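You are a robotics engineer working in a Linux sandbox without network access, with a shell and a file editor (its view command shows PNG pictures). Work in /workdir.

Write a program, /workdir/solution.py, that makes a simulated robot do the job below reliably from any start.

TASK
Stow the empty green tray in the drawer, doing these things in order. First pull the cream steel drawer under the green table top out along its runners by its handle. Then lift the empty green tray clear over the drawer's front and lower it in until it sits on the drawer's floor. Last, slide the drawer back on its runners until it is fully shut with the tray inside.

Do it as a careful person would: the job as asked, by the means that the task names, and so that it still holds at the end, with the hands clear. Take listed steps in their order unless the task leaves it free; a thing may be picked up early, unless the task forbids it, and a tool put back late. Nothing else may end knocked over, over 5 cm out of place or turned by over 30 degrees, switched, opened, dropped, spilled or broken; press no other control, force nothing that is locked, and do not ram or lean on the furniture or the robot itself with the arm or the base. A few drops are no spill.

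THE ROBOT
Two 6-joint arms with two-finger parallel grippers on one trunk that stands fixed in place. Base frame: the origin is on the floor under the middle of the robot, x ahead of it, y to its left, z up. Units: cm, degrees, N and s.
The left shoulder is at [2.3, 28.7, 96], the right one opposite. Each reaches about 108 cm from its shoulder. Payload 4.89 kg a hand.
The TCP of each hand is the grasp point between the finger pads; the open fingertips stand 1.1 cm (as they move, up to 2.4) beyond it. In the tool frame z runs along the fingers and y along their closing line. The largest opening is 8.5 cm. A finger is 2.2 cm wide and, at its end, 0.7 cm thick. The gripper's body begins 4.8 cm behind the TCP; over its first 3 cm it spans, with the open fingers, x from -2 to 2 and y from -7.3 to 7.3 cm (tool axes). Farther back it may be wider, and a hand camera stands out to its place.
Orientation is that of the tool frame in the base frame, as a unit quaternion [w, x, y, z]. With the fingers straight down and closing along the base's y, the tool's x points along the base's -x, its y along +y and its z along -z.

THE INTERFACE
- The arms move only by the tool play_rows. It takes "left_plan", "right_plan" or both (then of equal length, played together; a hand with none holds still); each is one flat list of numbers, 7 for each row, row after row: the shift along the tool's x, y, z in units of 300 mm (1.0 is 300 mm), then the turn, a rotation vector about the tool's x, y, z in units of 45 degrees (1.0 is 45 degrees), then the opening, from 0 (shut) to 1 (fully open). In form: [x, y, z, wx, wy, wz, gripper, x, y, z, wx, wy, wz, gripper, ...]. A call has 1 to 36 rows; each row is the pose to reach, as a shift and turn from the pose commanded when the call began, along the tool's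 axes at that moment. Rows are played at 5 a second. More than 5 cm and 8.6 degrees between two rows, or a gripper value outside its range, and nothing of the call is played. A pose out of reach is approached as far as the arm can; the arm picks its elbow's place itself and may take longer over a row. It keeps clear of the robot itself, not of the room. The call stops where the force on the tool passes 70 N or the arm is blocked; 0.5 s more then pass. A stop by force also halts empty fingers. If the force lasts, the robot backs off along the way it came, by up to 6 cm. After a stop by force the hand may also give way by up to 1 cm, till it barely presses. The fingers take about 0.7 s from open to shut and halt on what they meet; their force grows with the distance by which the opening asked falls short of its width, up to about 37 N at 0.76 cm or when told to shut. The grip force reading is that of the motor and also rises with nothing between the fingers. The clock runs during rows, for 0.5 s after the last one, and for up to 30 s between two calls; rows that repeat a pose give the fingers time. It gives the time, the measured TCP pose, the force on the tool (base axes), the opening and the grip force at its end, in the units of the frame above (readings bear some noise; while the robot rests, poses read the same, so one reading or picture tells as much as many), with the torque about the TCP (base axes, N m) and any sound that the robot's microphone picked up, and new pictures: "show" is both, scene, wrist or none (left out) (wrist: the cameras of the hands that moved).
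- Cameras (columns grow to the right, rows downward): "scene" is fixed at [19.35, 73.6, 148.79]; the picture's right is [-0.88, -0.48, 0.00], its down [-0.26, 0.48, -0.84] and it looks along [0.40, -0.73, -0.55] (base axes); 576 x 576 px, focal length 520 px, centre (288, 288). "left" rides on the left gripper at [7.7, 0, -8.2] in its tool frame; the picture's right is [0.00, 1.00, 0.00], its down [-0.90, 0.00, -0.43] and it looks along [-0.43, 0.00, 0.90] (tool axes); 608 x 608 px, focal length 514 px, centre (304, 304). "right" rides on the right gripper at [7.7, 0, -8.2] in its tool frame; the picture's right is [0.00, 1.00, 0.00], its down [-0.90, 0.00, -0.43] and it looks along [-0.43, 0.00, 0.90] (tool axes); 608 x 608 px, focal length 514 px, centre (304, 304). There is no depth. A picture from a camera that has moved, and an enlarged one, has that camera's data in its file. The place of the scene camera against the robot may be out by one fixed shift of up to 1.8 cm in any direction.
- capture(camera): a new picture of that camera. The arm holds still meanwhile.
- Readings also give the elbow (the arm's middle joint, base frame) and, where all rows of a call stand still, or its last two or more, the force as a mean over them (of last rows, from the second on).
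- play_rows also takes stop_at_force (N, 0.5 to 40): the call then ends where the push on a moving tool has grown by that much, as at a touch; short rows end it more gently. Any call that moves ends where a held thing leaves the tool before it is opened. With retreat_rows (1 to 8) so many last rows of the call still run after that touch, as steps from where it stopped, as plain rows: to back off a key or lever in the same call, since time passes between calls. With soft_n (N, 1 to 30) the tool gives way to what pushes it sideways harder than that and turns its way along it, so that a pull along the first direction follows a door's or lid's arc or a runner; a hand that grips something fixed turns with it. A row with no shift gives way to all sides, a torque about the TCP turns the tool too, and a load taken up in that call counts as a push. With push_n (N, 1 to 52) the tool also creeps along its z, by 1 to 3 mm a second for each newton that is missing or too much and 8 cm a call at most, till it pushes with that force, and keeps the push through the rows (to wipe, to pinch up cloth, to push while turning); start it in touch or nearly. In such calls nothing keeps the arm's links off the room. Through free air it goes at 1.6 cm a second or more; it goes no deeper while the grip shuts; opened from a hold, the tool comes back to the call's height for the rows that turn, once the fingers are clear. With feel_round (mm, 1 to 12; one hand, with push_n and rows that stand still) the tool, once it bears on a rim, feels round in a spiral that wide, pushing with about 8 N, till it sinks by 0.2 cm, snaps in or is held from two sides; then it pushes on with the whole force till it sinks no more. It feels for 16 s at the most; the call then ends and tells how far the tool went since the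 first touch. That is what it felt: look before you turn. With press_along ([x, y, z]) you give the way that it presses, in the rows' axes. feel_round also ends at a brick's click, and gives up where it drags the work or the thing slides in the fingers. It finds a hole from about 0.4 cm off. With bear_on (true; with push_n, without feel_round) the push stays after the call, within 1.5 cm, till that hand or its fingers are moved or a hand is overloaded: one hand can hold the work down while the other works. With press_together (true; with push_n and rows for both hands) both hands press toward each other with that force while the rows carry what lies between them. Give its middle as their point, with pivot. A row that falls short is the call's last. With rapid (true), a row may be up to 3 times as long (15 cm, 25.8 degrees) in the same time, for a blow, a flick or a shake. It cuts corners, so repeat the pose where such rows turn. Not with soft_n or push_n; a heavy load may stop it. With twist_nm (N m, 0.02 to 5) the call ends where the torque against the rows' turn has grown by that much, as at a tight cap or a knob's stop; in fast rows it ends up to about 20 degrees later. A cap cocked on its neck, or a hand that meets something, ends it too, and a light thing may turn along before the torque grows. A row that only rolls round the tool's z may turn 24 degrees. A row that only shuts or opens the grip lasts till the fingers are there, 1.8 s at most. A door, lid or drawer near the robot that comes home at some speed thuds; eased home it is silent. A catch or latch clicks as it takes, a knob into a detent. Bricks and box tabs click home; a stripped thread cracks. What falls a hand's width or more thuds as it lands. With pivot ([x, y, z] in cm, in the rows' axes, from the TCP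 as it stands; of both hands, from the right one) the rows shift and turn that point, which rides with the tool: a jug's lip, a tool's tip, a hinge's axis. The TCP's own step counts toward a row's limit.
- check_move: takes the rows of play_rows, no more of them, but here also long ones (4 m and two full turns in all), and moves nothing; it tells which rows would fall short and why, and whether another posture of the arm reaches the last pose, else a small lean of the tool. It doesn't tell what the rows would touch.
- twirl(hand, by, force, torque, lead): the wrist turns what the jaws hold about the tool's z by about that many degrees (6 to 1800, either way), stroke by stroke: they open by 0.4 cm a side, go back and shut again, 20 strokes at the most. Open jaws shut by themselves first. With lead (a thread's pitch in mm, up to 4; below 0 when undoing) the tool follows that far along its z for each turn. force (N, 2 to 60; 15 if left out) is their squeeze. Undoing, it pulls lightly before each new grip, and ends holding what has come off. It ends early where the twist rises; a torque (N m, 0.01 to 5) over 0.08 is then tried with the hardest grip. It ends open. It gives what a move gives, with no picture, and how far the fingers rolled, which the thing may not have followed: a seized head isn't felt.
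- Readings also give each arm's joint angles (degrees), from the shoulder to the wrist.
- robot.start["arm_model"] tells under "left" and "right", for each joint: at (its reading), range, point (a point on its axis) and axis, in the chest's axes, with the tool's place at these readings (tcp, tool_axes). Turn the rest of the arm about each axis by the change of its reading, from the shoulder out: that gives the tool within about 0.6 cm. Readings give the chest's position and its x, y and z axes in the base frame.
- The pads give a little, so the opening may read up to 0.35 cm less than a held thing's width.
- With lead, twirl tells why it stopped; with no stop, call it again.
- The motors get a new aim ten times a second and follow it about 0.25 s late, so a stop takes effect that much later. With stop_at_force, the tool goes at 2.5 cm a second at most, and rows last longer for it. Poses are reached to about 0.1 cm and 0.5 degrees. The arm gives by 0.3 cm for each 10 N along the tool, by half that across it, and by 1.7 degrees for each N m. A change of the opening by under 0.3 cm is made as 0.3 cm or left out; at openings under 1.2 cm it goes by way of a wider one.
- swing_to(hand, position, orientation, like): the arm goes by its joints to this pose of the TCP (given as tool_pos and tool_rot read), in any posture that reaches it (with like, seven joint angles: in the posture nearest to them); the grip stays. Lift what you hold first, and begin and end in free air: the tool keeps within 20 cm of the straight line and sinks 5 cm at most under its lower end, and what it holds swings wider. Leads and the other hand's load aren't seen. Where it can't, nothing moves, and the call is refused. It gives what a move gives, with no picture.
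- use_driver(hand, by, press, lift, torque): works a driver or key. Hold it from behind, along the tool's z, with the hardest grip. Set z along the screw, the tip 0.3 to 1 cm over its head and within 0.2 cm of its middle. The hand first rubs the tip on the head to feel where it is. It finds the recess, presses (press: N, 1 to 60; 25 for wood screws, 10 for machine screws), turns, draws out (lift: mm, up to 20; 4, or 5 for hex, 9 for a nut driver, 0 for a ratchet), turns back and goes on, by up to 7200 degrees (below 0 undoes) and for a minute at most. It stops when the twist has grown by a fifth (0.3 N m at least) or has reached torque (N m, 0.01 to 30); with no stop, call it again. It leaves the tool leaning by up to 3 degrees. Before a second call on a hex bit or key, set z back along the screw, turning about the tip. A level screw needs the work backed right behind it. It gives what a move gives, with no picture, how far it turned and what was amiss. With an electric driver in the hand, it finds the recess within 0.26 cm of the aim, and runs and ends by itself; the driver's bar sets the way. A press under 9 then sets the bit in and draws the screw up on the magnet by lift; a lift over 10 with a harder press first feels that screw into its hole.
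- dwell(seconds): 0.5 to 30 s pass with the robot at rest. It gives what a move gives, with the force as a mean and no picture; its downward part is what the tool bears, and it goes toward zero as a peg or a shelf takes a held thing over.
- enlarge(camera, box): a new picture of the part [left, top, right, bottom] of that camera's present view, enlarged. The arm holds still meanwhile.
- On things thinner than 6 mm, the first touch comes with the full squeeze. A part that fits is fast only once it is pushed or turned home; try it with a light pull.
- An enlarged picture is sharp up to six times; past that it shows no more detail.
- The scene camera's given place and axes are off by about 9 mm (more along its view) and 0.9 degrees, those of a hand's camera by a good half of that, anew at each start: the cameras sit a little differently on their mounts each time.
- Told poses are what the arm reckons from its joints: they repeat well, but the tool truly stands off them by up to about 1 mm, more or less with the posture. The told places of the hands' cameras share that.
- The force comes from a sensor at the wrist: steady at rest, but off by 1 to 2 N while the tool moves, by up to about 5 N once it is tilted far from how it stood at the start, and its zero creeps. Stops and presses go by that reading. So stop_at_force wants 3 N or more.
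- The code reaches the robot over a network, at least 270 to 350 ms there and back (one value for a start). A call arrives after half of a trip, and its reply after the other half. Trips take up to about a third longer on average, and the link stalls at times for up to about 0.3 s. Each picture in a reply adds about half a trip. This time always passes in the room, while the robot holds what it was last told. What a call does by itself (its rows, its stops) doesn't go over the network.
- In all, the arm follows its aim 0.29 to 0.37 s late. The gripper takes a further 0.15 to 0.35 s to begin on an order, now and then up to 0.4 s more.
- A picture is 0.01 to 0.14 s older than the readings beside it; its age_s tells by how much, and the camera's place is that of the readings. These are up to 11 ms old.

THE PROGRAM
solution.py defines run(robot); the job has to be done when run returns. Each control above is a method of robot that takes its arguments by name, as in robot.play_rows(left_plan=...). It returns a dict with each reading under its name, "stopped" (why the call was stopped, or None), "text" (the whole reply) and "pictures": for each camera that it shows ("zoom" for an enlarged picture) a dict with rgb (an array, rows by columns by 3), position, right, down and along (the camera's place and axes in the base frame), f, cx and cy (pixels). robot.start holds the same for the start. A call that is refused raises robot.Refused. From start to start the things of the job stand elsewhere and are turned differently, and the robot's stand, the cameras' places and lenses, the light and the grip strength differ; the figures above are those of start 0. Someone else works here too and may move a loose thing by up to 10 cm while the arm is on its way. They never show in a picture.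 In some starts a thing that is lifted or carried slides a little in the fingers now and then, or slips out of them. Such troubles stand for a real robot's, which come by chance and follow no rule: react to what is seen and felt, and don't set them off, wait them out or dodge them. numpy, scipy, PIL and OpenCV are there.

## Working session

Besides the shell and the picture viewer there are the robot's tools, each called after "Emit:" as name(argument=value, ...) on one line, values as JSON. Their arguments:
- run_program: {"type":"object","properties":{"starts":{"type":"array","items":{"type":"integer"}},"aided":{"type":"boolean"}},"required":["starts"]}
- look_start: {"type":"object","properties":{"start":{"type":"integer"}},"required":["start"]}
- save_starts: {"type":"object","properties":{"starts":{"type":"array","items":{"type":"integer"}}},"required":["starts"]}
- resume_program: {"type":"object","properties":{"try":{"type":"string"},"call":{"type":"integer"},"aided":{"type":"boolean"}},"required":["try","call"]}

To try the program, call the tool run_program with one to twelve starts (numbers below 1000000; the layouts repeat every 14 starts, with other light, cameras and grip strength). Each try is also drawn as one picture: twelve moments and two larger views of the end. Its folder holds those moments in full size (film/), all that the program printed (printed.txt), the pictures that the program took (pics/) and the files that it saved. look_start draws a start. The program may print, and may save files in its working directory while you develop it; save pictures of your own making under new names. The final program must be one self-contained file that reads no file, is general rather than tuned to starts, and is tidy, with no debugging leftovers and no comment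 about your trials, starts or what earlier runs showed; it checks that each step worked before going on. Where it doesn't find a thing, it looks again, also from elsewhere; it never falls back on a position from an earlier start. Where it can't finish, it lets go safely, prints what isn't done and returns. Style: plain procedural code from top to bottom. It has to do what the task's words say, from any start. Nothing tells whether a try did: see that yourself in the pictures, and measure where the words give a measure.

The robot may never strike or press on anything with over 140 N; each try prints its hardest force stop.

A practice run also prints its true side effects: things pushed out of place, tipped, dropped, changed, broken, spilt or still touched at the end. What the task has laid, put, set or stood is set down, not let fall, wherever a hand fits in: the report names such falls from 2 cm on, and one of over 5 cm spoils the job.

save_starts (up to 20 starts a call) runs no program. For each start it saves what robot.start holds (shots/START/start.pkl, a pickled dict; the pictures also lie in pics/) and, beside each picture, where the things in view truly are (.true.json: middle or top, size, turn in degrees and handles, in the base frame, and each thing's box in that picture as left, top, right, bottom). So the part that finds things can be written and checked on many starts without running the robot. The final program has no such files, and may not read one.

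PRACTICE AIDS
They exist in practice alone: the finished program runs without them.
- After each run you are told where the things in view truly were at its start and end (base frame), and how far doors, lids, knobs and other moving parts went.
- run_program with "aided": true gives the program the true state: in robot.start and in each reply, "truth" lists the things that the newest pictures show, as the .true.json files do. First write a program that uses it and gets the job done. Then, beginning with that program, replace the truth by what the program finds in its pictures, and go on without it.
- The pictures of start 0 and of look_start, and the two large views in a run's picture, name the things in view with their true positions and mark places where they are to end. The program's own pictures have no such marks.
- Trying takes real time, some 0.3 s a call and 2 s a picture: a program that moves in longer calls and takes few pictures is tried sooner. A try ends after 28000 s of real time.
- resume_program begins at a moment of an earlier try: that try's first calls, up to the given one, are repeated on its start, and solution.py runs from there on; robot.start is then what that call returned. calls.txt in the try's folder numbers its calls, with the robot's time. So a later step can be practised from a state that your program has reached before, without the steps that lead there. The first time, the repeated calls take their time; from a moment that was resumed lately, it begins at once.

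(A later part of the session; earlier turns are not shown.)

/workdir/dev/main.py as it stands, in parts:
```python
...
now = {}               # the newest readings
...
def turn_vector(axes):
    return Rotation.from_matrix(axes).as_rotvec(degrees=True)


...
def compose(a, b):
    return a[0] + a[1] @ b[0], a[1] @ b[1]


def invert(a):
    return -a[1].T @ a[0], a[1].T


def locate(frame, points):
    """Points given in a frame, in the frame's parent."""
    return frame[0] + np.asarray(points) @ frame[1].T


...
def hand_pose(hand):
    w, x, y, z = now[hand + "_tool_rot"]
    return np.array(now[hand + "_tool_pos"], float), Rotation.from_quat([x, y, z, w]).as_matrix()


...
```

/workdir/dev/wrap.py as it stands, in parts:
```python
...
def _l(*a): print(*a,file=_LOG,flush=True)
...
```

Emit:
run_program(starts=[1008,1009,1010,1011,1012,1013,1014,1015,1016,1017,1018,1019])

```text
start 1008: the program ran to its end; ended at 159 s after 58 calls; force stops 0; side effects: none; picture: runs/019_start1008/film.png
truly, at the start (base frame, cm): moulding table tool drawer middle [90.5, -21.0, 64.9], slid to 0.0 (shut 0.0, open 36.0); nozzle tray middle [92.1, 22.8, 82.2], turned 62.0 degrees; scrap housing middle [88.0, -27.1, 82.2], turned -90.0 degrees
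truly, at the end (base frame, cm): moulding table tool drawer middle [90.5, -21.0, 64.9], slid to 0.0 (shut 0.0, open 36.0); nozzle tray middle [91.9, -20.8, 63.7], turned 90.0 degrees; scrap housing middle [88.0, -13.1, 82.2], turned -90.0 degrees; scrap housing middle [88.0, -27.1, 82.2], turned -90.0 degrees; scrap tray middle [92.0, -20.0, 83.0], turned -90.0 degrees; scrap housing middle [96.0, -13.1, 82.2], turned -90.0 degrees; scrap housing middle [96.0, -27.1, 82.2], turned -90.0 degrees
truly, parts that move: moulding table tool drawer slides from 0 (shut) to 360 (open) mm: 0 at the start, 0 to 345.3 on the way, 0 at the end
Done: the tray is in the drawer and the drawer is shut.

start 1009: the program ran to its end; ended at 247 s after 102 calls; force stops 0; side effects: none; picture: runs/019_start1009/film.png
truly, at the start (base frame, cm): moulding table tool drawer middle [90.5, -21.0, 64.9], slid to 0.0 (shut 0.0, open 36.0); nozzle tray middle [87.4, 22.8, 82.2], turned -80.0 degrees
truly, at the end (base frame, cm): moulding table tool drawer middle [90.5, -21.0, 64.9], slid to 0.0 (shut 0.0, open 36.0); nozzle tray middle [90.3, -22.8, 63.7], turned -90.0 degrees; scrap housing middle [88.0, -13.1, 82.2], turned -90.0 degrees; scrap housing middle [88.0, -27.1, 82.2], turned -90.0 degrees; scrap tray middle [92.0, -20.0, 83.0], turned -90.0 degrees; scrap housing middle [96.0, -13.1, 82.2], turned -90.0 degrees; scrap housing middle [96.0, -27.1, 82.2], turned -90.0 degrees
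truly, parts that move: moulding table tool drawer slides from 0 (shut) to 360 (open) mm: 0 at the start, 0 to 342.8 on the way, 0 at the end
Done: the tray is in the drawer and the drawer is shut.

start 1010: the program ran to its end; ended at 158 s after 57 calls; force stops 0; side effects: none; picture: runs/019_start1010/film.png
truly, at the start (base frame, cm): moulding table tool drawer middle [100.5, -21.0, 64.9], slid to 0.0 (shut 0.0, open 36.0); nozzle tray middle [102.9, 22.2, 82.2], turned -118.0 degrees
truly, at the end (base frame, cm): moulding table tool drawer middle [100.5, -21.0, 64.9], slid to 0.0 (shut 0.0, open 36.0); nozzle tray middle [102.0, -22.8, 63.7], turned -180.0 degrees; scrap housing middle [98.0, -13.1, 82.2], turned -90.0 degrees; scrap housing middle [98.0, -27.1, 82.2], turned -90.0 degrees; scrap tray middle [102.0, -20.0, 83.0], turned -90.0 degrees; scrap housing middle [106.0, -13.1, 82.2], turned -90.0 degrees; scrap housing middle [106.0, -27.1, 82.2], turned -90.0 degrees
truly, parts that move: moulding table tool drawer slides from 0 (shut) to 360 (open) mm: 0 at the start, 0 to 344.8 on the way, 0 at the end
Done: the tray is in the drawer and the drawer is shut.

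start 1011: the program ran to its end; ended at 156 s after 57 calls; force stops 0; side effects: none; picture: runs/019_start1011/film.png
truly, at the start (base frame, cm): moulding table tool drawer middle [100.5, -26.0, 64.9], slid to 0.0 (shut 0.0, open 36.0); nozzle tray middle [103.5, 14.4, 82.2], turned 38.0 degrees
truly, at the end (base frame, cm): moulding table tool drawer middle [100.5, -26.0, 64.9], slid to 0.0 (shut 0.0, open 36.0); nozzle tray middle [102.1, -27.9, 63.7], turned 0.0 degrees; scrap housing middle [98.0, -18.1, 82.2], turned -90.0 degrees; scrap housing middle [98.0, -32.1, 82.2], turned -90.0 degrees; scrap tray middle [102.0, -25.0, 83.0], turned -90.0 degrees; scrap housing middle [106.0, -18.1, 82.2], turned -90.0 degrees; scrap housing middle [106.0, -32.1, 82.2], turned -90.0 degrees
truly, parts that move: moulding table tool drawer slides from 0 (shut) to 360 (open) mm: 0 at the start, 0 to 344.5 on the way, 0 at the end
Done: the tray is in the drawer and the drawer is shut.

start 1012: the program ran to its end; ended at 189 s after 70 calls; force stops 0; side effects: none; picture: runs/019_start1012/film.png
truly, at the start (base frame, cm): moulding table tool drawer middle [95.5, -26.0, 64.9], slid to 0.0 (shut 0.0, open 36.0); nozzle tray middle [96.2, 15.0, 82.2], turned -121.0 degrees
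truly, at the end (base frame, cm): moulding table tool drawer middle [95.5, -26.0, 64.9], slid to 0.0 (shut 0.0, open 36.0); nozzle tray middle [97.6, -25.9, 63.7], turned -180.0 degrees; scrap housing middle [93.0, -18.1, 82.2], turned -90.0 degrees; scrap housing middle [93.0, -32.1, 82.2], turned -90.0 degrees; scrap tray middle [97.0, -25.0, 83.0], turned -90.0 degrees; scrap housing middle [101.0, -18.1, 82.2], turned -90.0 degrees; scrap housing middle [101.0, -32.1, 82.2], turned -90.0 degrees
truly, parts that move: moulding table tool drawer slides from 0 (shut) to 360 (open) mm: 0 at the start, 0 to 342 on the way, 0 at the end
Done: the tray is in the drawer and the drawer is shut.

start 1013: the program ran to its end; ended at 164 s after 57 calls; force stops 0; side effects: none; picture: runs/019_start1013/film.png
truly, at the start (base frame, cm): moulding table tool drawer middle [95.5, -16.0, 64.9], slid to 0.0 (shut 0.0, open 36.0); nozzle tray middle [96.1, 25.0, 82.2], turned 144.0 degrees; scrap housing middle [93.0, -22.1, 82.2], turned -90.0 degrees; scrap tray middle [97.0, -15.0, 83.0], turned -90.0 degrees; scrap housing middle [101.0, -22.1, 82.2], turned -90.0 degrees; scrap housing middle [93.0, -8.1, 82.2], turned -90.0 degrees
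truly, at the end (base frame, cm): moulding table tool drawer middle [95.5, -16.0, 64.9], slid to 0.0 (shut 0.0, open 36.0); nozzle tray middle [98.0, -16.1, 63.7], turned 90.0 degrees; scrap housing middle [93.0, -8.1, 82.2], turned -90.0 degrees; scrap housing middle [93.0, -22.1, 82.2], turned -90.0 degrees; scrap tray middle [97.0, -15.0, 83.0], turned -90.0 degrees; scrap housing middle [101.0, -8.1, 82.2], turned -90.0 degrees; scrap housing middle [101.0, -22.1, 82.2], turned -90.0 degrees
truly, parts that move: moulding table tool drawer slides from 0 (shut) to 360 (open) mm: 0 at the start, 0 to 346.1 on the way, 0 at the end
Done: the tray is in the drawer and the drawer is shut.

start 1014: the program ran to its end; ended at 163 s after 58 calls; force stops 0; side effects: none; picture: runs/019_start1014/film.png
truly, at the start (base frame, cm): moulding table tool drawer middle [100.5, -21.0, 64.9], slid to 0.0 (shut 0.0, open 36.0); nozzle tray middle [97.9, 17.8, 82.2], turned 11.0 degrees
truly, at the end (base frame, cm): moulding table tool drawer middle [100.5, -21.0, 64.9], slid to 0.0 (shut 0.0, open 36.0); nozzle tray middle [101.6, -22.6, 63.7], turned 0.0 degrees; scrap housing middle [98.0, -13.1, 82.2], turned -90.0 degrees; scrap housing middle [98.0, -27.1, 82.2], turned -90.0 degrees; scrap tray middle [102.0, -20.0, 83.0], turned -90.0 degrees; scrap housing middle [106.0, -13.1, 82.2], turned -90.0 degrees; scrap housing middle [106.0, -27.1, 82.2], turned -90.0 degrees
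truly, parts that move: moulding table tool drawer slides from 0 (shut) to 360 (open) mm: 0 at the start, 0 to 344.8 on the way, 0 at the end
Done: the tray is in the drawer and the drawer is shut.

start 1015: the program ran to its end; ended at 163 s after 57 calls; force stops 0; side effects: none; picture: runs/019_start1015/film.png
truly, at the start (base frame, cm): moulding table tool drawer middle [95.5, -21.0, 64.9], slid to 0.0 (shut 0.0, open 36.0); nozzle tray middle [94.2, 15.9, 82.2], turned -155.0 degrees
truly, at the end (base frame, cm): moulding table tool drawer middle [95.5, -21.0, 64.9], slid to 0.0 (shut 0.0, open 36.0); nozzle tray middle [97.8, -20.4, 63.7], turned -90.0 degrees; scrap housing middle [93.0, -13.1, 82.2], turned -90.0 degrees; scrap housing middle [93.0, -27.1, 82.2], turned -90.0 degrees; scrap tray middle [97.0, -20.0, 83.0], turned -90.0 degrees; scrap housing middle [101.0, -13.1, 82.2], turned -90.0 degrees; scrap housing middle [101.0, -27.1, 82.2], turned -90.0 degrees
truly, parts that move: moulding table tool drawer slides from 0 (shut) to 360 (open) mm: 0 at the start, 0 to 345.4 on the way, 0 at the end
Done: the tray is in the drawer and the drawer is shut.

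start 1016: the program ran to its end; ended at 161 s after 57 calls; force stops 0; side effects: none; picture: runs/019_start1016/film.png
truly, at the start (base frame, cm): moulding table tool drawer middle [95.5, -26.0, 64.9], slid to 0.0 (shut 0.0, open 36.0); nozzle tray middle [98.1, 17.8, 82.2], turned 45.0 degrees
truly, at the end (base frame, cm): moulding table tool drawer middle [95.5, -26.0, 64.9], slid to 0.0 (shut 0.0, open 36.0); nozzle tray middle [97.9, -25.9, 63.7], turned 90.0 degrees; scrap housing middle [93.0, -18.1, 82.2], turned -90.0 degrees; scrap housing middle [93.0, -32.1, 82.2], turned -90.0 degrees; scrap tray middle [97.0, -25.0, 83.0], turned -90.0 degrees; scrap housing middle [101.0, -18.1, 82.2], turned -90.0 degrees; scrap housing middle [101.0, -32.1, 82.2], turned -90.0 degrees
truly, parts that move: moulding table tool drawer slides from 0 (shut) to 360 (open) mm: 0 at the start, 0 to 343.9 on the way, 0 at the end
Done: the tray is in the drawer and the drawer is shut.

start 1017: the program ran to its end; ended at 188 s after 69 calls; force stops 0; side effects: none; picture: runs/019_start1017/film.png
truly, at the start (base frame, cm): moulding table tool drawer middle [100.5, -21.0, 64.9], slid to 0.0 (shut 0.0, open 36.0); nozzle tray middle [100.3, 16.6, 82.2], turned -37.0 degrees
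truly, at the end (base frame, cm): moulding table tool drawer middle [100.5, -21.0, 64.9], slid to 0.0 (shut 0.0, open 36.0); nozzle tray middle [102.0, -22.9, 63.7], turned -90.0 degrees; scrap housing middle [98.0, -13.1, 82.2], turned -90.0 degrees; scrap housing middle [98.0, -27.1, 82.2], turned -90.0 degrees; scrap tray middle [102.0, -20.0, 83.0], turned -90.0 degrees; scrap housing middle [106.0, -13.1, 82.2], turned -90.0 degrees; scrap housing middle [106.0, -27.1, 82.2], turned -90.0 degrees
truly, parts that move: moulding table tool drawer slides from 0 (shut) to 360 (open) mm: 0 at the start, 0 to 346.1 on the way, 0 at the end
Done: the tray is in the drawer and the drawer is shut.

start 1018: the program ran to its end; ended at 161 s after 57 calls; force stops 0; side effects: none; picture: runs/019_start1018/film.png
truly, at the start (base frame, cm): moulding table tool drawer middle [100.5, -26.0, 64.9], slid to 0.0 (shut 0.0, open 36.0); nozzle tray middle [97.6, 16.8, 82.2], turned -115.0 degrees
truly, at the end (base frame, cm): moulding table tool drawer middle [100.5, -26.0, 64.9], slid to 0.0 (shut 0.0, open 36.0); nozzle tray middle [102.7, -25.5, 63.7], turned -90.0 degrees; scrap housing middle [98.0, -18.1, 82.2], turned -90.0 degrees; scrap housing middle [98.0, -32.1, 82.2], turned -90.0 degrees; scrap tray middle [102.0, -25.0, 83.0], turned -90.0 degrees; scrap housing middle [106.0, -18.1, 82.2], turned -90.0 degrees; scrap housing middle [106.0, -32.1, 82.2], turned -90.0 degrees
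truly, parts that move: moulding table tool drawer slides from 0 (shut) to 360 (open) mm: 0 at the start, 0 to 343.6 on the way, 0 at the end
Done: the tray is in the drawer and the drawer is shut.

start 1019: the program ran to its end; ended at 191 s after 74 calls; force stops 0; side effects: none; picture: runs/019_start1019/film.png
truly, at the start (base frame, cm): moulding table tool drawer middle [90.5, -26.0, 64.9], slid to 0.0 (shut 0.0, open 36.0); nozzle tray middle [87.9, 11.7, 82.2], turned 52.0 degrees
truly, at the end (base frame, cm): moulding table tool drawer middle [90.5, -26.0, 64.9], slid to 0.0 (shut 0.0, open 36.0); nozzle tray middle [93.0, -25.4, 63.7], turned 90.0 degrees; scrap housing middle [88.0, -18.1, 82.2], turned -90.0 degrees; scrap housing middle [88.0, -32.1, 82.2], turned -90.0 degrees; scrap tray middle [92.0, -25.0, 83.0], turned -90.0 degrees; scrap housing middle [96.0, -18.1, 82.2], turned -90.0 degrees; scrap housing middle [96.0, -32.1, 82.2], turned -90.0 degrees
truly, parts that move: moulding table tool drawer slides from 0 (shut) to 360 (open) mm: 0 at the start, 0 to 348.2 on the way, 0 at the end
Done: the tray is in the drawer and the drawer is shut.
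```

```bash
cd /workdir; ls runs/019_start1009; sed -n 26,40p runs/019_start1009/calls.txt | cut -c1-220
```

```text
calls.txt
film
film.png
pics
printed.txt
solution.py
26 68.1 s play_rows
27 68.5 s capture
28 70.6 s play_rows
29 73.6 s play_rows
30 76.0 s play_rows
31 77.3 s play_rows
32 81.2 s play_rows
33 81.5 s capture
34 83.4 s play_rows
35 83.8 s capture
36 85.8 s play_rows
37 86.1 s capture
38 91.2 s play_rows
39 92.4 s play_rows
40 92.8 s capture
```

View /workdir/runs/019_start1009/film.png

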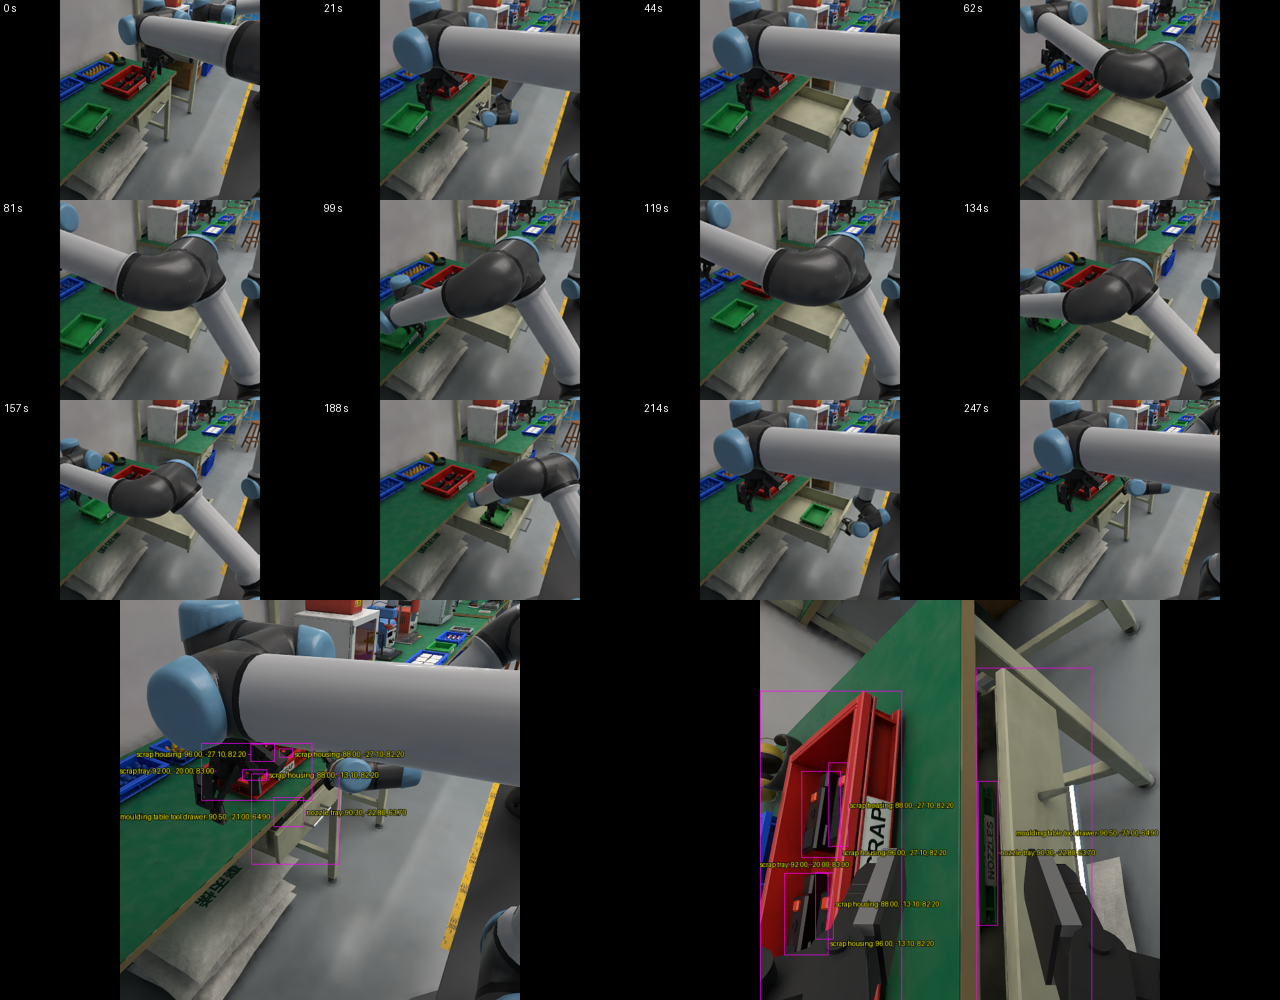

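Emit:
run_program(starts=[1020,1021,1022,1023,1024,1025,1026,1027,1028,1029,1030,1031])

```text
start 1020: the program ran to its end; ended at 191 s after 71 calls; force stops 0; side effects: none; picture: runs/020_start1020/film.png
truly, at the start (base frame, cm): moulding table tool drawer middle [95.5, -21.0, 64.9], slid to 0.0 (shut 0.0, open 36.0); nozzle tray middle [98.3, 19.4, 82.2], turned -116.0 degrees; scrap housing middle [93.0, -27.1, 82.2], turned -90.0 degrees
truly, at the end (base frame, cm): moulding table tool drawer middle [95.5, -21.0, 64.9], slid to 0.0 (shut 0.0, open 36.0); nozzle tray middle [97.8, -21.8, 63.7], turned -90.0 degrees; scrap housing middle [93.0, -13.1, 82.2], turned -90.0 degrees; scrap housing middle [93.0, -27.1, 82.2], turned -90.0 degrees; scrap tray middle [97.0, -20.0, 83.0], turned -90.0 degrees; scrap housing middle [101.0, -13.1, 82.2], turned -90.0 degrees; scrap housing middle [101.0, -27.1, 82.2], turned -90.0 degrees
truly, parts that move: moulding table tool drawer slides from 0 (shut) to 360 (open) mm: 0 at the start, 0 to 344 on the way, 0 at the end
Done: the tray is in the drawer and the drawer is shut.

start 1021: the program ran to its end; ended at 122 s after 54 calls; force stops 0; side effects: nozzle tray on the floor; picture: runs/020_start1021/film.png
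truly, at the start (base frame, cm): moulding table tool drawer middle [95.5, -26.0, 64.9], slid to 0.0 (shut 0.0, open 36.0); nozzle tray middle [96.3, 15.3, 82.2], turned 82.0 degrees
truly, at the end (base frame, cm): 
truly, parts that move: moulding table tool drawer slides from 0 (shut) to 360 (open) mm: 0 at the start, 0 to 344.7 on the way, 344.7 at the end
Not done: set the tray in it, shut the drawer (the tray lies on the floor, out of reach).

start 1022: the program ran to its end; ended at 162 s after 57 calls; force stops 0; side effects: none; picture: runs/020_start1022/film.png
truly, at the start (base frame, cm): moulding table tool drawer middle [90.5, -21.0, 64.9], slid to 0.0 (shut 0.0, open 36.0); nozzle tray middle [92.1, 22.8, 82.2], turned 62.0 degrees; scrap housing middle [88.0, -27.1, 82.2], turned -90.0 degrees; scrap housing middle [88.0, -13.1, 82.2], turned -90.0 degrees; scrap housing middle [96.0, -27.1, 82.2], turned -90.0 degrees; scrap tray middle [92.0, -20.0, 83.0], turned -90.0 degrees
truly, at the end (base frame, cm): moulding table tool drawer middle [90.5, -21.0, 64.9], slid to 0.0 (shut 0.0, open 36.0); nozzle tray middle [92.8, -21.6, 63.7], turned 90.0 degrees; scrap housing middle [88.0, -13.1, 82.2], turned -90.0 degrees; scrap housing middle [88.0, -27.1, 82.2], turned -90.0 degrees; scrap tray middle [92.0, -20.0, 83.0], turned -90.0 degrees; scrap housing middle [96.0, -13.1, 82.2], turned -90.0 degrees; scrap housing middle [96.0, -27.1, 82.2], turned -90.0 degrees
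truly, parts that move: moulding table tool drawer slides from 0 (shut) to 360 (open) mm: 0 at the start, 0 to 343 on the way, 0 at the end
Done: the tray is in the drawer and the drawer is shut.

start 1023: the program ran to its end; ended at 163 s after 57 calls; force stops 0; side effects: none; picture: runs/020_start1023/film.png
truly, at the start (base frame, cm): moulding table tool drawer middle [90.5, -21.0, 64.9], slid to 0.0 (shut 0.0, open 36.0); nozzle tray middle [87.4, 22.8, 82.2], turned -80.0 degrees; scrap housing middle [88.0, -27.1, 82.2], turned -90.0 degrees; scrap housing middle [96.0, -27.1, 82.2], turned -90.0 degrees; scrap tray middle [92.0, -20.0, 83.0], turned -90.0 degrees; scrap housing middle [88.0, -13.1, 82.2], turned -90.0 degrees
truly, at the end (base frame, cm): moulding table tool drawer middle [90.5, -21.0, 64.9], slid to 0.0 (shut 0.0, open 36.0); nozzle tray middle [92.8, -20.0, 63.7], turned -90.0 degrees; scrap housing middle [88.0, -13.1, 82.2], turned -90.0 degrees; scrap housing middle [88.0, -27.1, 82.2], turned -90.0 degrees; scrap tray middle [92.0, -20.0, 83.0], turned -90.0 degrees; scrap housing middle [96.0, -13.1, 82.2], turned -90.0 degrees; scrap housing middle [96.0, -27.1, 82.2], turned -90.0 degrees
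truly, parts that move: moulding table tool drawer slides from 0 (shut) to 360 (open) mm: 0 at the start, 0 to 344.4 on the way, 0 at the end
Done: the tray is in the drawer and the drawer is shut.

start 1024: the program ran to its end; ended at 193 s after 72 calls; force stops 0; side effects: none; picture: runs/020_start1024/film.png
truly, at the start (base frame, cm): moulding table tool drawer middle [100.5, -21.0, 64.9], slid to 0.0 (shut 0.0, open 36.0); nozzle tray middle [102.9, 22.2, 82.2], turned -118.0 degrees
truly, at the end (base frame, cm): moulding table tool drawer middle [100.5, -21.0, 64.9], slid to 0.0 (shut 0.0, open 36.0); nozzle tray middle [102.8, -20.5, 63.7], turned 180.0 degrees; scrap housing middle [98.0, -13.1, 82.2], turned -90.0 degrees; scrap housing middle [98.0, -27.1, 82.2], turned -90.0 degrees; scrap tray middle [102.0, -20.0, 83.0], turned -90.0 degrees; scrap housing middle [106.0, -13.1, 82.2], turned -90.0 degrees; scrap housing middle [106.0, -27.1, 82.2], turned -90.0 degrees
truly, parts that move: moulding table tool drawer slides from 0 (shut) to 360 (open) mm: 0 at the start, 0 to 343.9 on the way, 0 at the end
Done: the tray is in the drawer and the drawer is shut.

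start 1025: the program ran to its end; ended at 166 s after 59 calls; force stops 0; side effects: none; picture: runs/020_start1025/film.png
truly, at the start (base frame, cm): moulding table tool drawer middle [100.5, -26.0, 64.9], slid to 0.0 (shut 0.0, open 36.0); nozzle tray middle [103.5, 14.4, 82.2], turned 38.0 degrees
truly, at the end (base frame, cm): moulding table tool drawer middle [100.5, -26.0, 64.9], slid to 0.0 (shut 0.0, open 36.0); nozzle tray middle [103.4, -26.7, 63.7], turned 0.0 degrees; scrap housing middle [98.0, -18.1, 82.2], turned -90.0 degrees; scrap housing middle [98.0, -32.1, 82.2], turned -90.0 degrees; scrap tray middle [102.0, -25.0, 83.0], turned -90.0 degrees; scrap housing middle [106.0, -18.1, 82.2], turned -90.0 degrees; scrap housing middle [106.0, -32.1, 82.2], turned -90.0 degrees
truly, parts that move: moulding table tool drawer slides from 0 (shut) to 360 (open) mm: 0 at the start, 0 to 346.7 on the way, 0 at the end
Done: the tray is in the drawer and the drawer is shut.

start 1026: the program ran to its end; ended at 191 s after 72 calls; force stops 0; side effects: none; picture: runs/020_start1026/film.png
truly, at the start (base frame, cm): moulding table tool drawer middle [95.5, -26.0, 64.9], slid to 0.0 (shut 0.0, open 36.0); nozzle tray middle [96.2, 15.0, 82.2], turned -121.0 degrees; scrap housing middle [93.0, -32.1, 82.2], turned -90.0 degrees
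truly, at the end (base frame, cm): moulding table tool drawer middle [95.5, -26.0, 64.9], slid to 0.0 (shut 0.0, open 36.0); nozzle tray middle [97.2, -26.1, 63.7], turned -90.0 degrees; scrap housing middle [93.0, -18.1, 82.2], turned -90.0 degrees; scrap housing middle [93.0, -32.1, 82.2], turned -90.0 degrees; scrap tray middle [97.0, -25.0, 83.0], turned -90.0 degrees; scrap housing middle [101.0, -18.1, 82.2], turned -90.0 degrees; scrap housing middle [101.0, -32.1, 82.2], turned -90.0 degrees
truly, parts that move: moulding table tool drawer slides from 0 (shut) to 360 (open) mm: 0 at the start, 0 to 343.2 on the way, 0 at the end
Done: the tray is in the drawer and the drawer is shut.

start 1027: the program ran to its end; ended at 158 s after 58 calls; force stops 0; side effects: none; picture: runs/020_start1027/film.png
truly, at the start (base frame, cm): moulding table tool drawer middle [95.5, -16.0, 64.9], slid to 0.0 (shut 0.0, open 36.0); nozzle tray middle [96.1, 25.0, 82.2], turned 144.0 degrees; scrap housing middle [93.0, -22.1, 82.2], turned -90.0 degrees
truly, at the end (base frame, cm): moulding table tool drawer middle [95.5, -16.0, 64.9], slid to 0.0 (shut 0.0, open 36.0); nozzle tray middle [98.0, -16.9, 63.7], turned 90.0 degrees; scrap housing middle [93.0, -8.1, 82.2], turned -90.0 degrees; scrap housing middle [93.0, -22.1, 82.2], turned -90.0 degrees; scrap tray middle [97.0, -15.0, 83.0], turned -90.0 degrees; scrap housing middle [101.0, -8.1, 82.2], turned -90.0 degrees; scrap housing middle [101.0, -22.1, 82.2], turned -90.0 degrees
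truly, parts that move: moulding table tool drawer slides from 0 (shut) to 360 (open) mm: 0 at the start, 0 to 348.1 on the way, 0 at the end
Done: the tray is in the drawer and the drawer is shut.

start 1028: the program ran to its end; ended at 160 s after 57 calls; force stops 0; side effects: none; picture: runs/020_start1028/film.png
truly, at the start (base frame, cm): moulding table tool drawer middle [100.5, -21.0, 64.9], slid to 0.0 (shut 0.0, open 36.0); nozzle tray middle [97.9, 17.8, 82.2], turned 11.0 degrees
truly, at the end (base frame, cm): moulding table tool drawer middle [100.5, -21.0, 64.9], slid to 0.0 (shut 0.0, open 36.0); nozzle tray middle [102.7, -19.9, 63.7], turned 0.0 degrees; scrap housing middle [98.0, -13.1, 82.2], turned -90.0 degrees; scrap housing middle [98.0, -27.1, 82.2], turned -90.0 degrees; scrap tray middle [102.0, -20.0, 83.0], turned -90.0 degrees; scrap housing middle [106.0, -13.1, 82.2], turned -90.0 degrees; scrap housing middle [106.0, -27.1, 82.2], turned -90.0 degrees
truly, parts that move: moulding table tool drawer slides from 0 (shut) to 360 (open) mm: 0 at the start, 0 to 344.6 on the way, 0 at the end
Done: the tray is in the drawer and the drawer is shut.

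start 1029: the program ran to its end; ended at 194 s after 74 calls; force stops 0; side effects: none; picture: runs/020_start1029/film.png
truly, at the start (base frame, cm): moulding table tool drawer middle [95.5, -21.0, 64.9], slid to 0.0 (shut 0.0, open 36.0); nozzle tray middle [94.2, 15.9, 82.2], turned -155.0 degrees; scrap housing middle [93.0, -27.1, 82.2], turned -90.0 degrees
truly, at the end (base frame, cm): moulding table tool drawer middle [95.5, -21.0, 64.9], slid to 0.0 (shut 0.0, open 36.0); nozzle tray middle [97.7, -20.4, 63.7], turned -90.0 degrees; scrap housing middle [93.0, -13.1, 82.2], turned -90.0 degrees; scrap housing middle [93.0, -27.1, 82.2], turned -90.0 degrees; scrap tray middle [97.0, -20.0, 83.0], turned -90.0 degrees; scrap housing middle [101.0, -13.1, 82.2], turned -90.0 degrees; scrap housing middle [101.0, -27.1, 82.2], turned -90.0 degrees
truly, parts that move: moulding table tool drawer slides from 0 (shut) to 360 (open) mm: 0 at the start, 0 to 344.1 on the way, 0 at the end
Done: the tray is in the drawer and the drawer is shut.

start 1030: the program ran to its end; ended at 184 s after 71 calls; force stops 0; side effects: none; picture: runs/020_start1030/film.png
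truly, at the start (base frame, cm): moulding table tool drawer middle [95.5, -26.0, 64.9], slid to 0.0 (shut 0.0, open 36.0); nozzle tray middle [98.1, 17.8, 82.2], turned 45.0 degrees; scrap housing middle [93.0, -18.1, 82.2], turned -90.0 degrees
truly, at the end (base frame, cm): moulding table tool drawer middle [95.5, -26.0, 64.9], slid to 0.0 (shut 0.0, open 36.0); nozzle tray middle [97.8, -26.1, 63.7], turned 90.0 degrees; scrap housing middle [93.0, -18.1, 82.2], turned -90.0 degrees; scrap housing middle [93.0, -32.1, 82.2], turned -90.0 degrees; scrap tray middle [97.0, -25.0, 83.0], turned -90.0 degrees; scrap housing middle [101.0, -18.1, 82.2], turned -90.0 degrees; scrap housing middle [101.0, -32.1, 82.2], turned -90.0 degrees
truly, parts that move: moulding table tool drawer slides from 0 (shut) to 360 (open) mm: 0 at the start, 0 to 344.4 on the way, 0 at the end
Done: the tray is in the drawer and the drawer is shut.

start 1031: the program ran to its end; ended at 163 s after 58 calls; force stops 0; side effects: none; picture: runs/020_start1031/film.png
truly, at the start (base frame, cm): moulding table tool drawer middle [100.5, -21.0, 64.9], slid to 0.0 (shut 0.0, open 36.0); nozzle tray middle [100.3, 16.6, 82.2], turned -37.0 degrees
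truly, at the end (base frame, cm): moulding table tool drawer middle [100.5, -21.0, 64.9], slid to 0.0 (shut 0.0, open 36.0); nozzle tray middle [102.3, -22.0, 63.7], turned -90.0 degrees; scrap housing middle [98.0, -13.1, 82.2], turned -90.0 degrees; scrap housing middle [98.0, -27.1, 82.2], turned -90.0 degrees; scrap tray middle [102.0, -20.0, 83.0], turned -90.0 degrees; scrap housing middle [106.0, -13.1, 82.2], turned -90.0 degrees; scrap housing middle [106.0, -27.1, 82.2], turned -90.0 degrees
truly, parts that move: moulding table tool drawer slides from 0 (shut) to 360 (open) mm: 0 at the start, 0 to 344.7 on the way, 0 at the end
Done: the tray is in the drawer and the drawer is shut.
```

```bash
cd /workdir; cat runs/019_start1009/pics/027_left.json | head -c 700; echo; for r in runs/019_* runs/020_*; do n=$(grep -c . $r/calls.txt); [ $n -gt 57 ] && echo "${r##*start} $(awk '$1>=21 && $1 ~ /^[0-9]+$/ {printf "%s", ($4=="capture" ? "C" : ".")}' $r/calls.txt)"; done; echo "1010 $(awk '$1>=21 && $1 ~ /^[0-9]+$/ {printf "%s", ($4=="capture" ? "C" : ".")}' runs/019_start1010/calls.txt)"
```

```text
1008 .C.C..C..C....C.......C.C..C..........
1009 .C.C..C.....C.C.C..C..C......C.C.C..C..C......C.C..C..C....C......C.C..C..........
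1012 .C.C..C..C...C.C...C..C....C......C.C..C..........
1014 .C.C...C..C....C......C.C..C..........
1017 .C.C..C.....C.C...C..C....C......C.C..C..........
1019 .C.C..C..C....C.....C.C..C..C...C.....C.C..C..........
1020 .C.C..C..C...C.C.C..C..C....C......C.C..C..........
1024 .C.C..C..C...C.C.C...C..C....C......C.C..C..........
1025 .C.C...C..C....C.......C.C..C..........
1026 .C.C..C..C......C.C..C..C....C......C.C..C..........
1027 .C.C..C..C....C.......C.C..C..........
1029 .C.C..C..C....C.....C.C..C..C...C.....C.C..C..........
1030 .C.C..C..C...C.C.C..C..C....C......C.C..C..........
1031 .C.C...C..C....C......C.C..C..........
1010 .C.C..C..C....C......C.C..C..........cat: runs/019_start1009/pics/027_left.json: No such file or directory
```

```bash
cd /workdir; sed -n 21,56p runs/020_start1021/calls.txt | awk '{printf "%s:%s%s ",$1,$2,($4=="capture"?"C":"")}'; echo; ls runs/020_start1021/pics | grep png | tr '\n' ' '; ls runs/020_start1021/film
```

```text
21:59.3 22:59.6C 23:61.9 24:62.2C 25:67.1 26:68.4 27:68.8C 28:70.6 29:74.8 30:75.2C 31:78.6 32:81.1 33:82.8 34:84.8 35:87.8 36:89.8 37:94.9 38:95.2C 39:98.0 40:98.4C 41:102.6 42:103.1C 43:105.9 44:106.3C 45:110.5 46:110.9C 47:114.7 48:115.0C 49:117.0 50:117.4C 51:119.2 52:119.5C 53:121.5 54:122.0C 
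000_left.png 000_right.png 000_scene.png 003_right.png 006_right.png 009_right.png 012_right.png 027_right.png 029_left.png 032_left.png 036_left.png 040_left.png 051_left.png 053_left.png 056_left.png 058_left.png 061_left.png 063_left.png 066_left.png 068_left.png 070_left.png 00_0s.png
01_14s.png
02_21s.png
03_44s.png
04_50s.png
05_62s.png
06_67s.png
07_81s.png
08_88s.png
09_103s.png
10_111s.png
11_122s.png
```

View /workdir/runs/020_start1021/film.png

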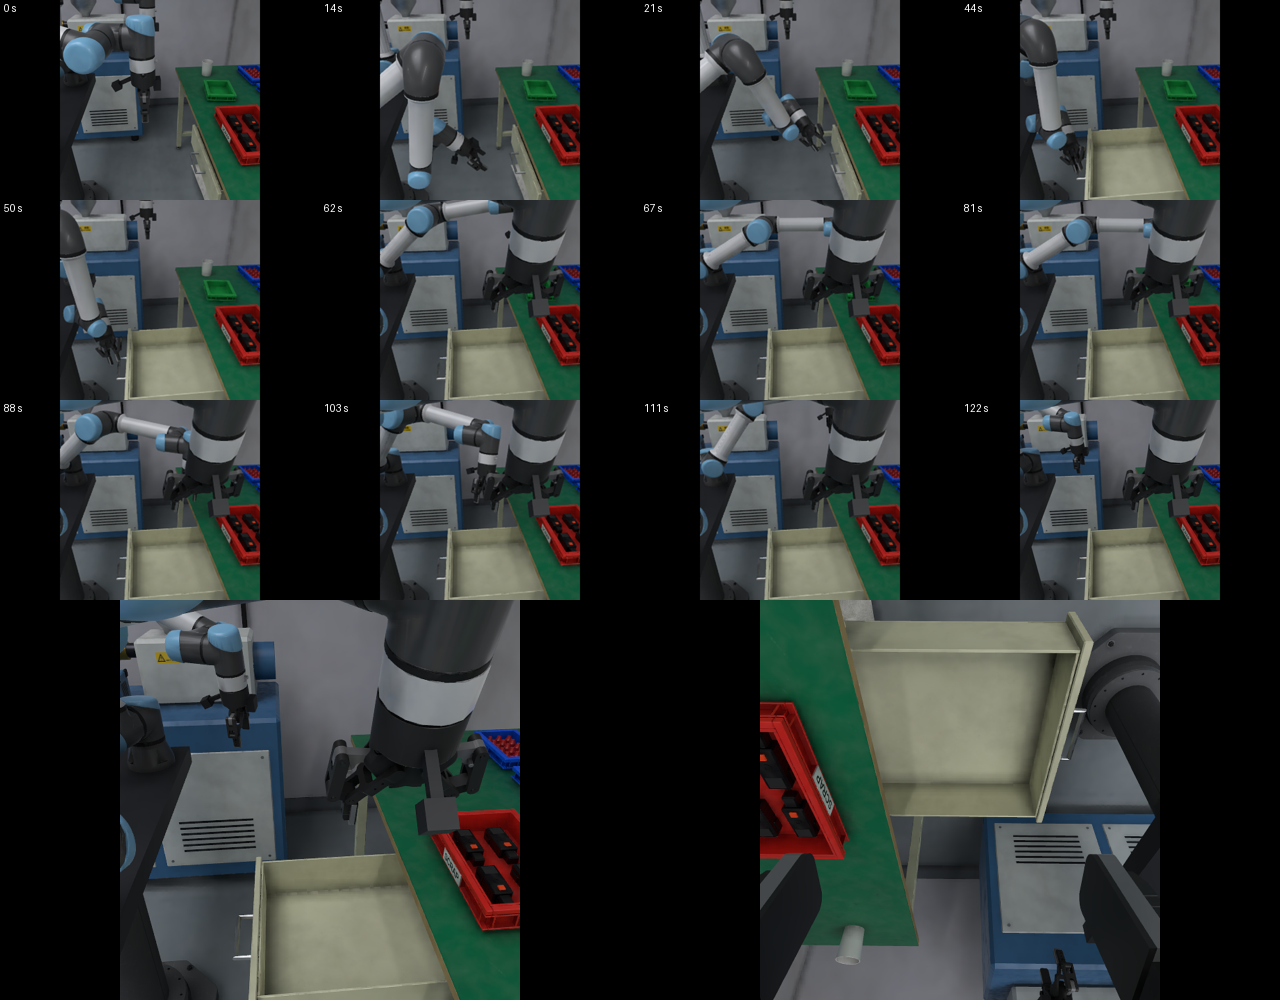

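```bash
cd /workdir; python - <<'E'
from PIL import Image
import numpy as np,json
r='runs/020_start1021/'
fs=[r+'film/08_88s.png',r+'pics/051_left.png',r+'pics/070_left.png']
Image.fromarray(np.hstack([np.array(Image.open(f).convert('RGB').resize((450,450))) for f in fs])).save('/tmp/s.png')
for n in ('051','066','070'): print(json.load(open(r+f'pics/{n}_left.json')))
E
```

```text
{'position': [66.02, 4.77, 119.44], 'right': [0.419, 0.8847, -0.2046], 'down': [0.824, -0.2758, 0.4949], 'along': [0.3814, -0.3759, -0.8445], 'f': 513.6, 'cx': 304.0, 'cy': 304.0, 'age_s': 0.04}
{'position': [45.28, 27.01, 105.46], 'right': [0.3001, 0.9301, -0.2119], 'down': [0.8866, -0.19, 0.4218], 'along': [0.352, -0.3144, -0.8816], 'f': 513.6, 'cx': 304.0, 'cy': 304.0, 'age_s': 0.015}
{'position': [31.27, 19.9, 105.58], 'right': [0.2135, 0.9546, 0.2079], 'down': [0.8605, -0.2845, 0.4226], 'along': [0.4625, 0.0887, -0.8821], 'f': 513.6, 'cx': 304.0, 'cy': 304.0, 'age_s': 0.044}
```

View /tmp/s.png

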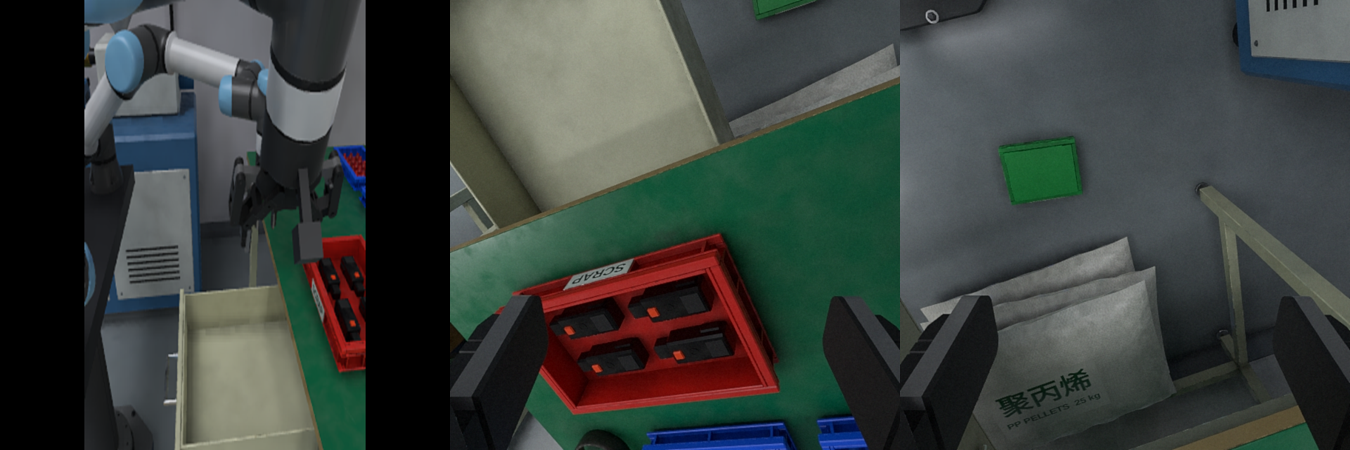

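```bash
cd /workdir/dev; cat > drop2.py <<'E'

# ======== drop experiment ========
_play=play; _carry=carry; _run0=run; _od=open_drawer; _S={'done':False}
_LAY=[(92.1,22.8),(87.4,22.8),(102.9,22.2),(103.5,14.4),(96.2,15.0),(96.1,25.0),(97.9,17.8),(94.2,15.9),(98.1,17.8),(100.3,16.6),(97.6,16.8),(87.9,11.7),(98.3,19.4),(96.3,15.3)]
def open_drawer(robot):
    r=_od(robot); _S['H']=r[0]; return r
def carry(robot,grip,goal,step,**o):
    _S['grip']=grip; _S['fast']=step>4
    r=_carry(robot,grip,goal,step,**o); _S['fast']=False; return r
def play(robot,hand,poses,opening,**o):
    if hand=='left' and _S.get('fast') and not _S['done']:
        P=locate(invert(_S['H']),[locate(p,invert(_S['grip'])[0]) for p in poses])[:,:2]
        d=np.linalg.norm(P-_S['at'],axis=1); k=int(d.argmin())
        if d[k]<3.3 and P[-1,1]<22:
            _S['done']=True; origin=invert(hand_pose(hand)); plan=[]
            for i,pose in enumerate(poses[:k+4]):
                sh,ax=compose(origin,pose); plan+=[*(sh/30),*(turn_vector(ax)/45),0 if i<k-1 else 2.6/8.5]
            now.update(robot.play_rows(left_plan=[float(v) for v in plan]))
            _play(robot,hand,[hand_pose(hand)]*7,0)
            _l('DROP',np.round(P[k]),'H',np.round(_S['H'][0][:2]),robot.tr.split('TRAY')[-1])
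            now['stopped']='drop'; return False
    return _play(robot,hand,poses,opening,**o)
def run(robot):
    c=[t for t in robot.start['truth'] if t['name']=='nozzle tray'][0]['centre']
    _S['at']=np.array(DROPS[_LAY.index((c[0],c[1]))]); _run0(robot)
E
python - <<'E'
import numpy as np
a,b=np.array([21,31.]),np.array([-9.3,0])
ks=[2,3,4,5,6,7,2,3,4,5,6,7,4,3]
open('/workdir/dev/p0.py','w').write('DROPS='+str([[round(float(v),1) for v in a+(b-a)*k/10] for k in ks])+'\n')
E
cat p0.py; cat main.py drop2.py p0.py wrap.py > ../solution.py
```

```text
DROPS=[[14.9, 24.8], [11.9, 21.7], [8.9, 18.6], [5.8, 15.5], [2.8, 12.4], [-0.2, 9.3], [14.9, 24.8], [11.9, 21.7], [8.9, 18.6], [5.8, 15.5], [2.8, 12.4], [-0.2, 9.3], [8.9, 18.6], [11.9, 21.7]]
```

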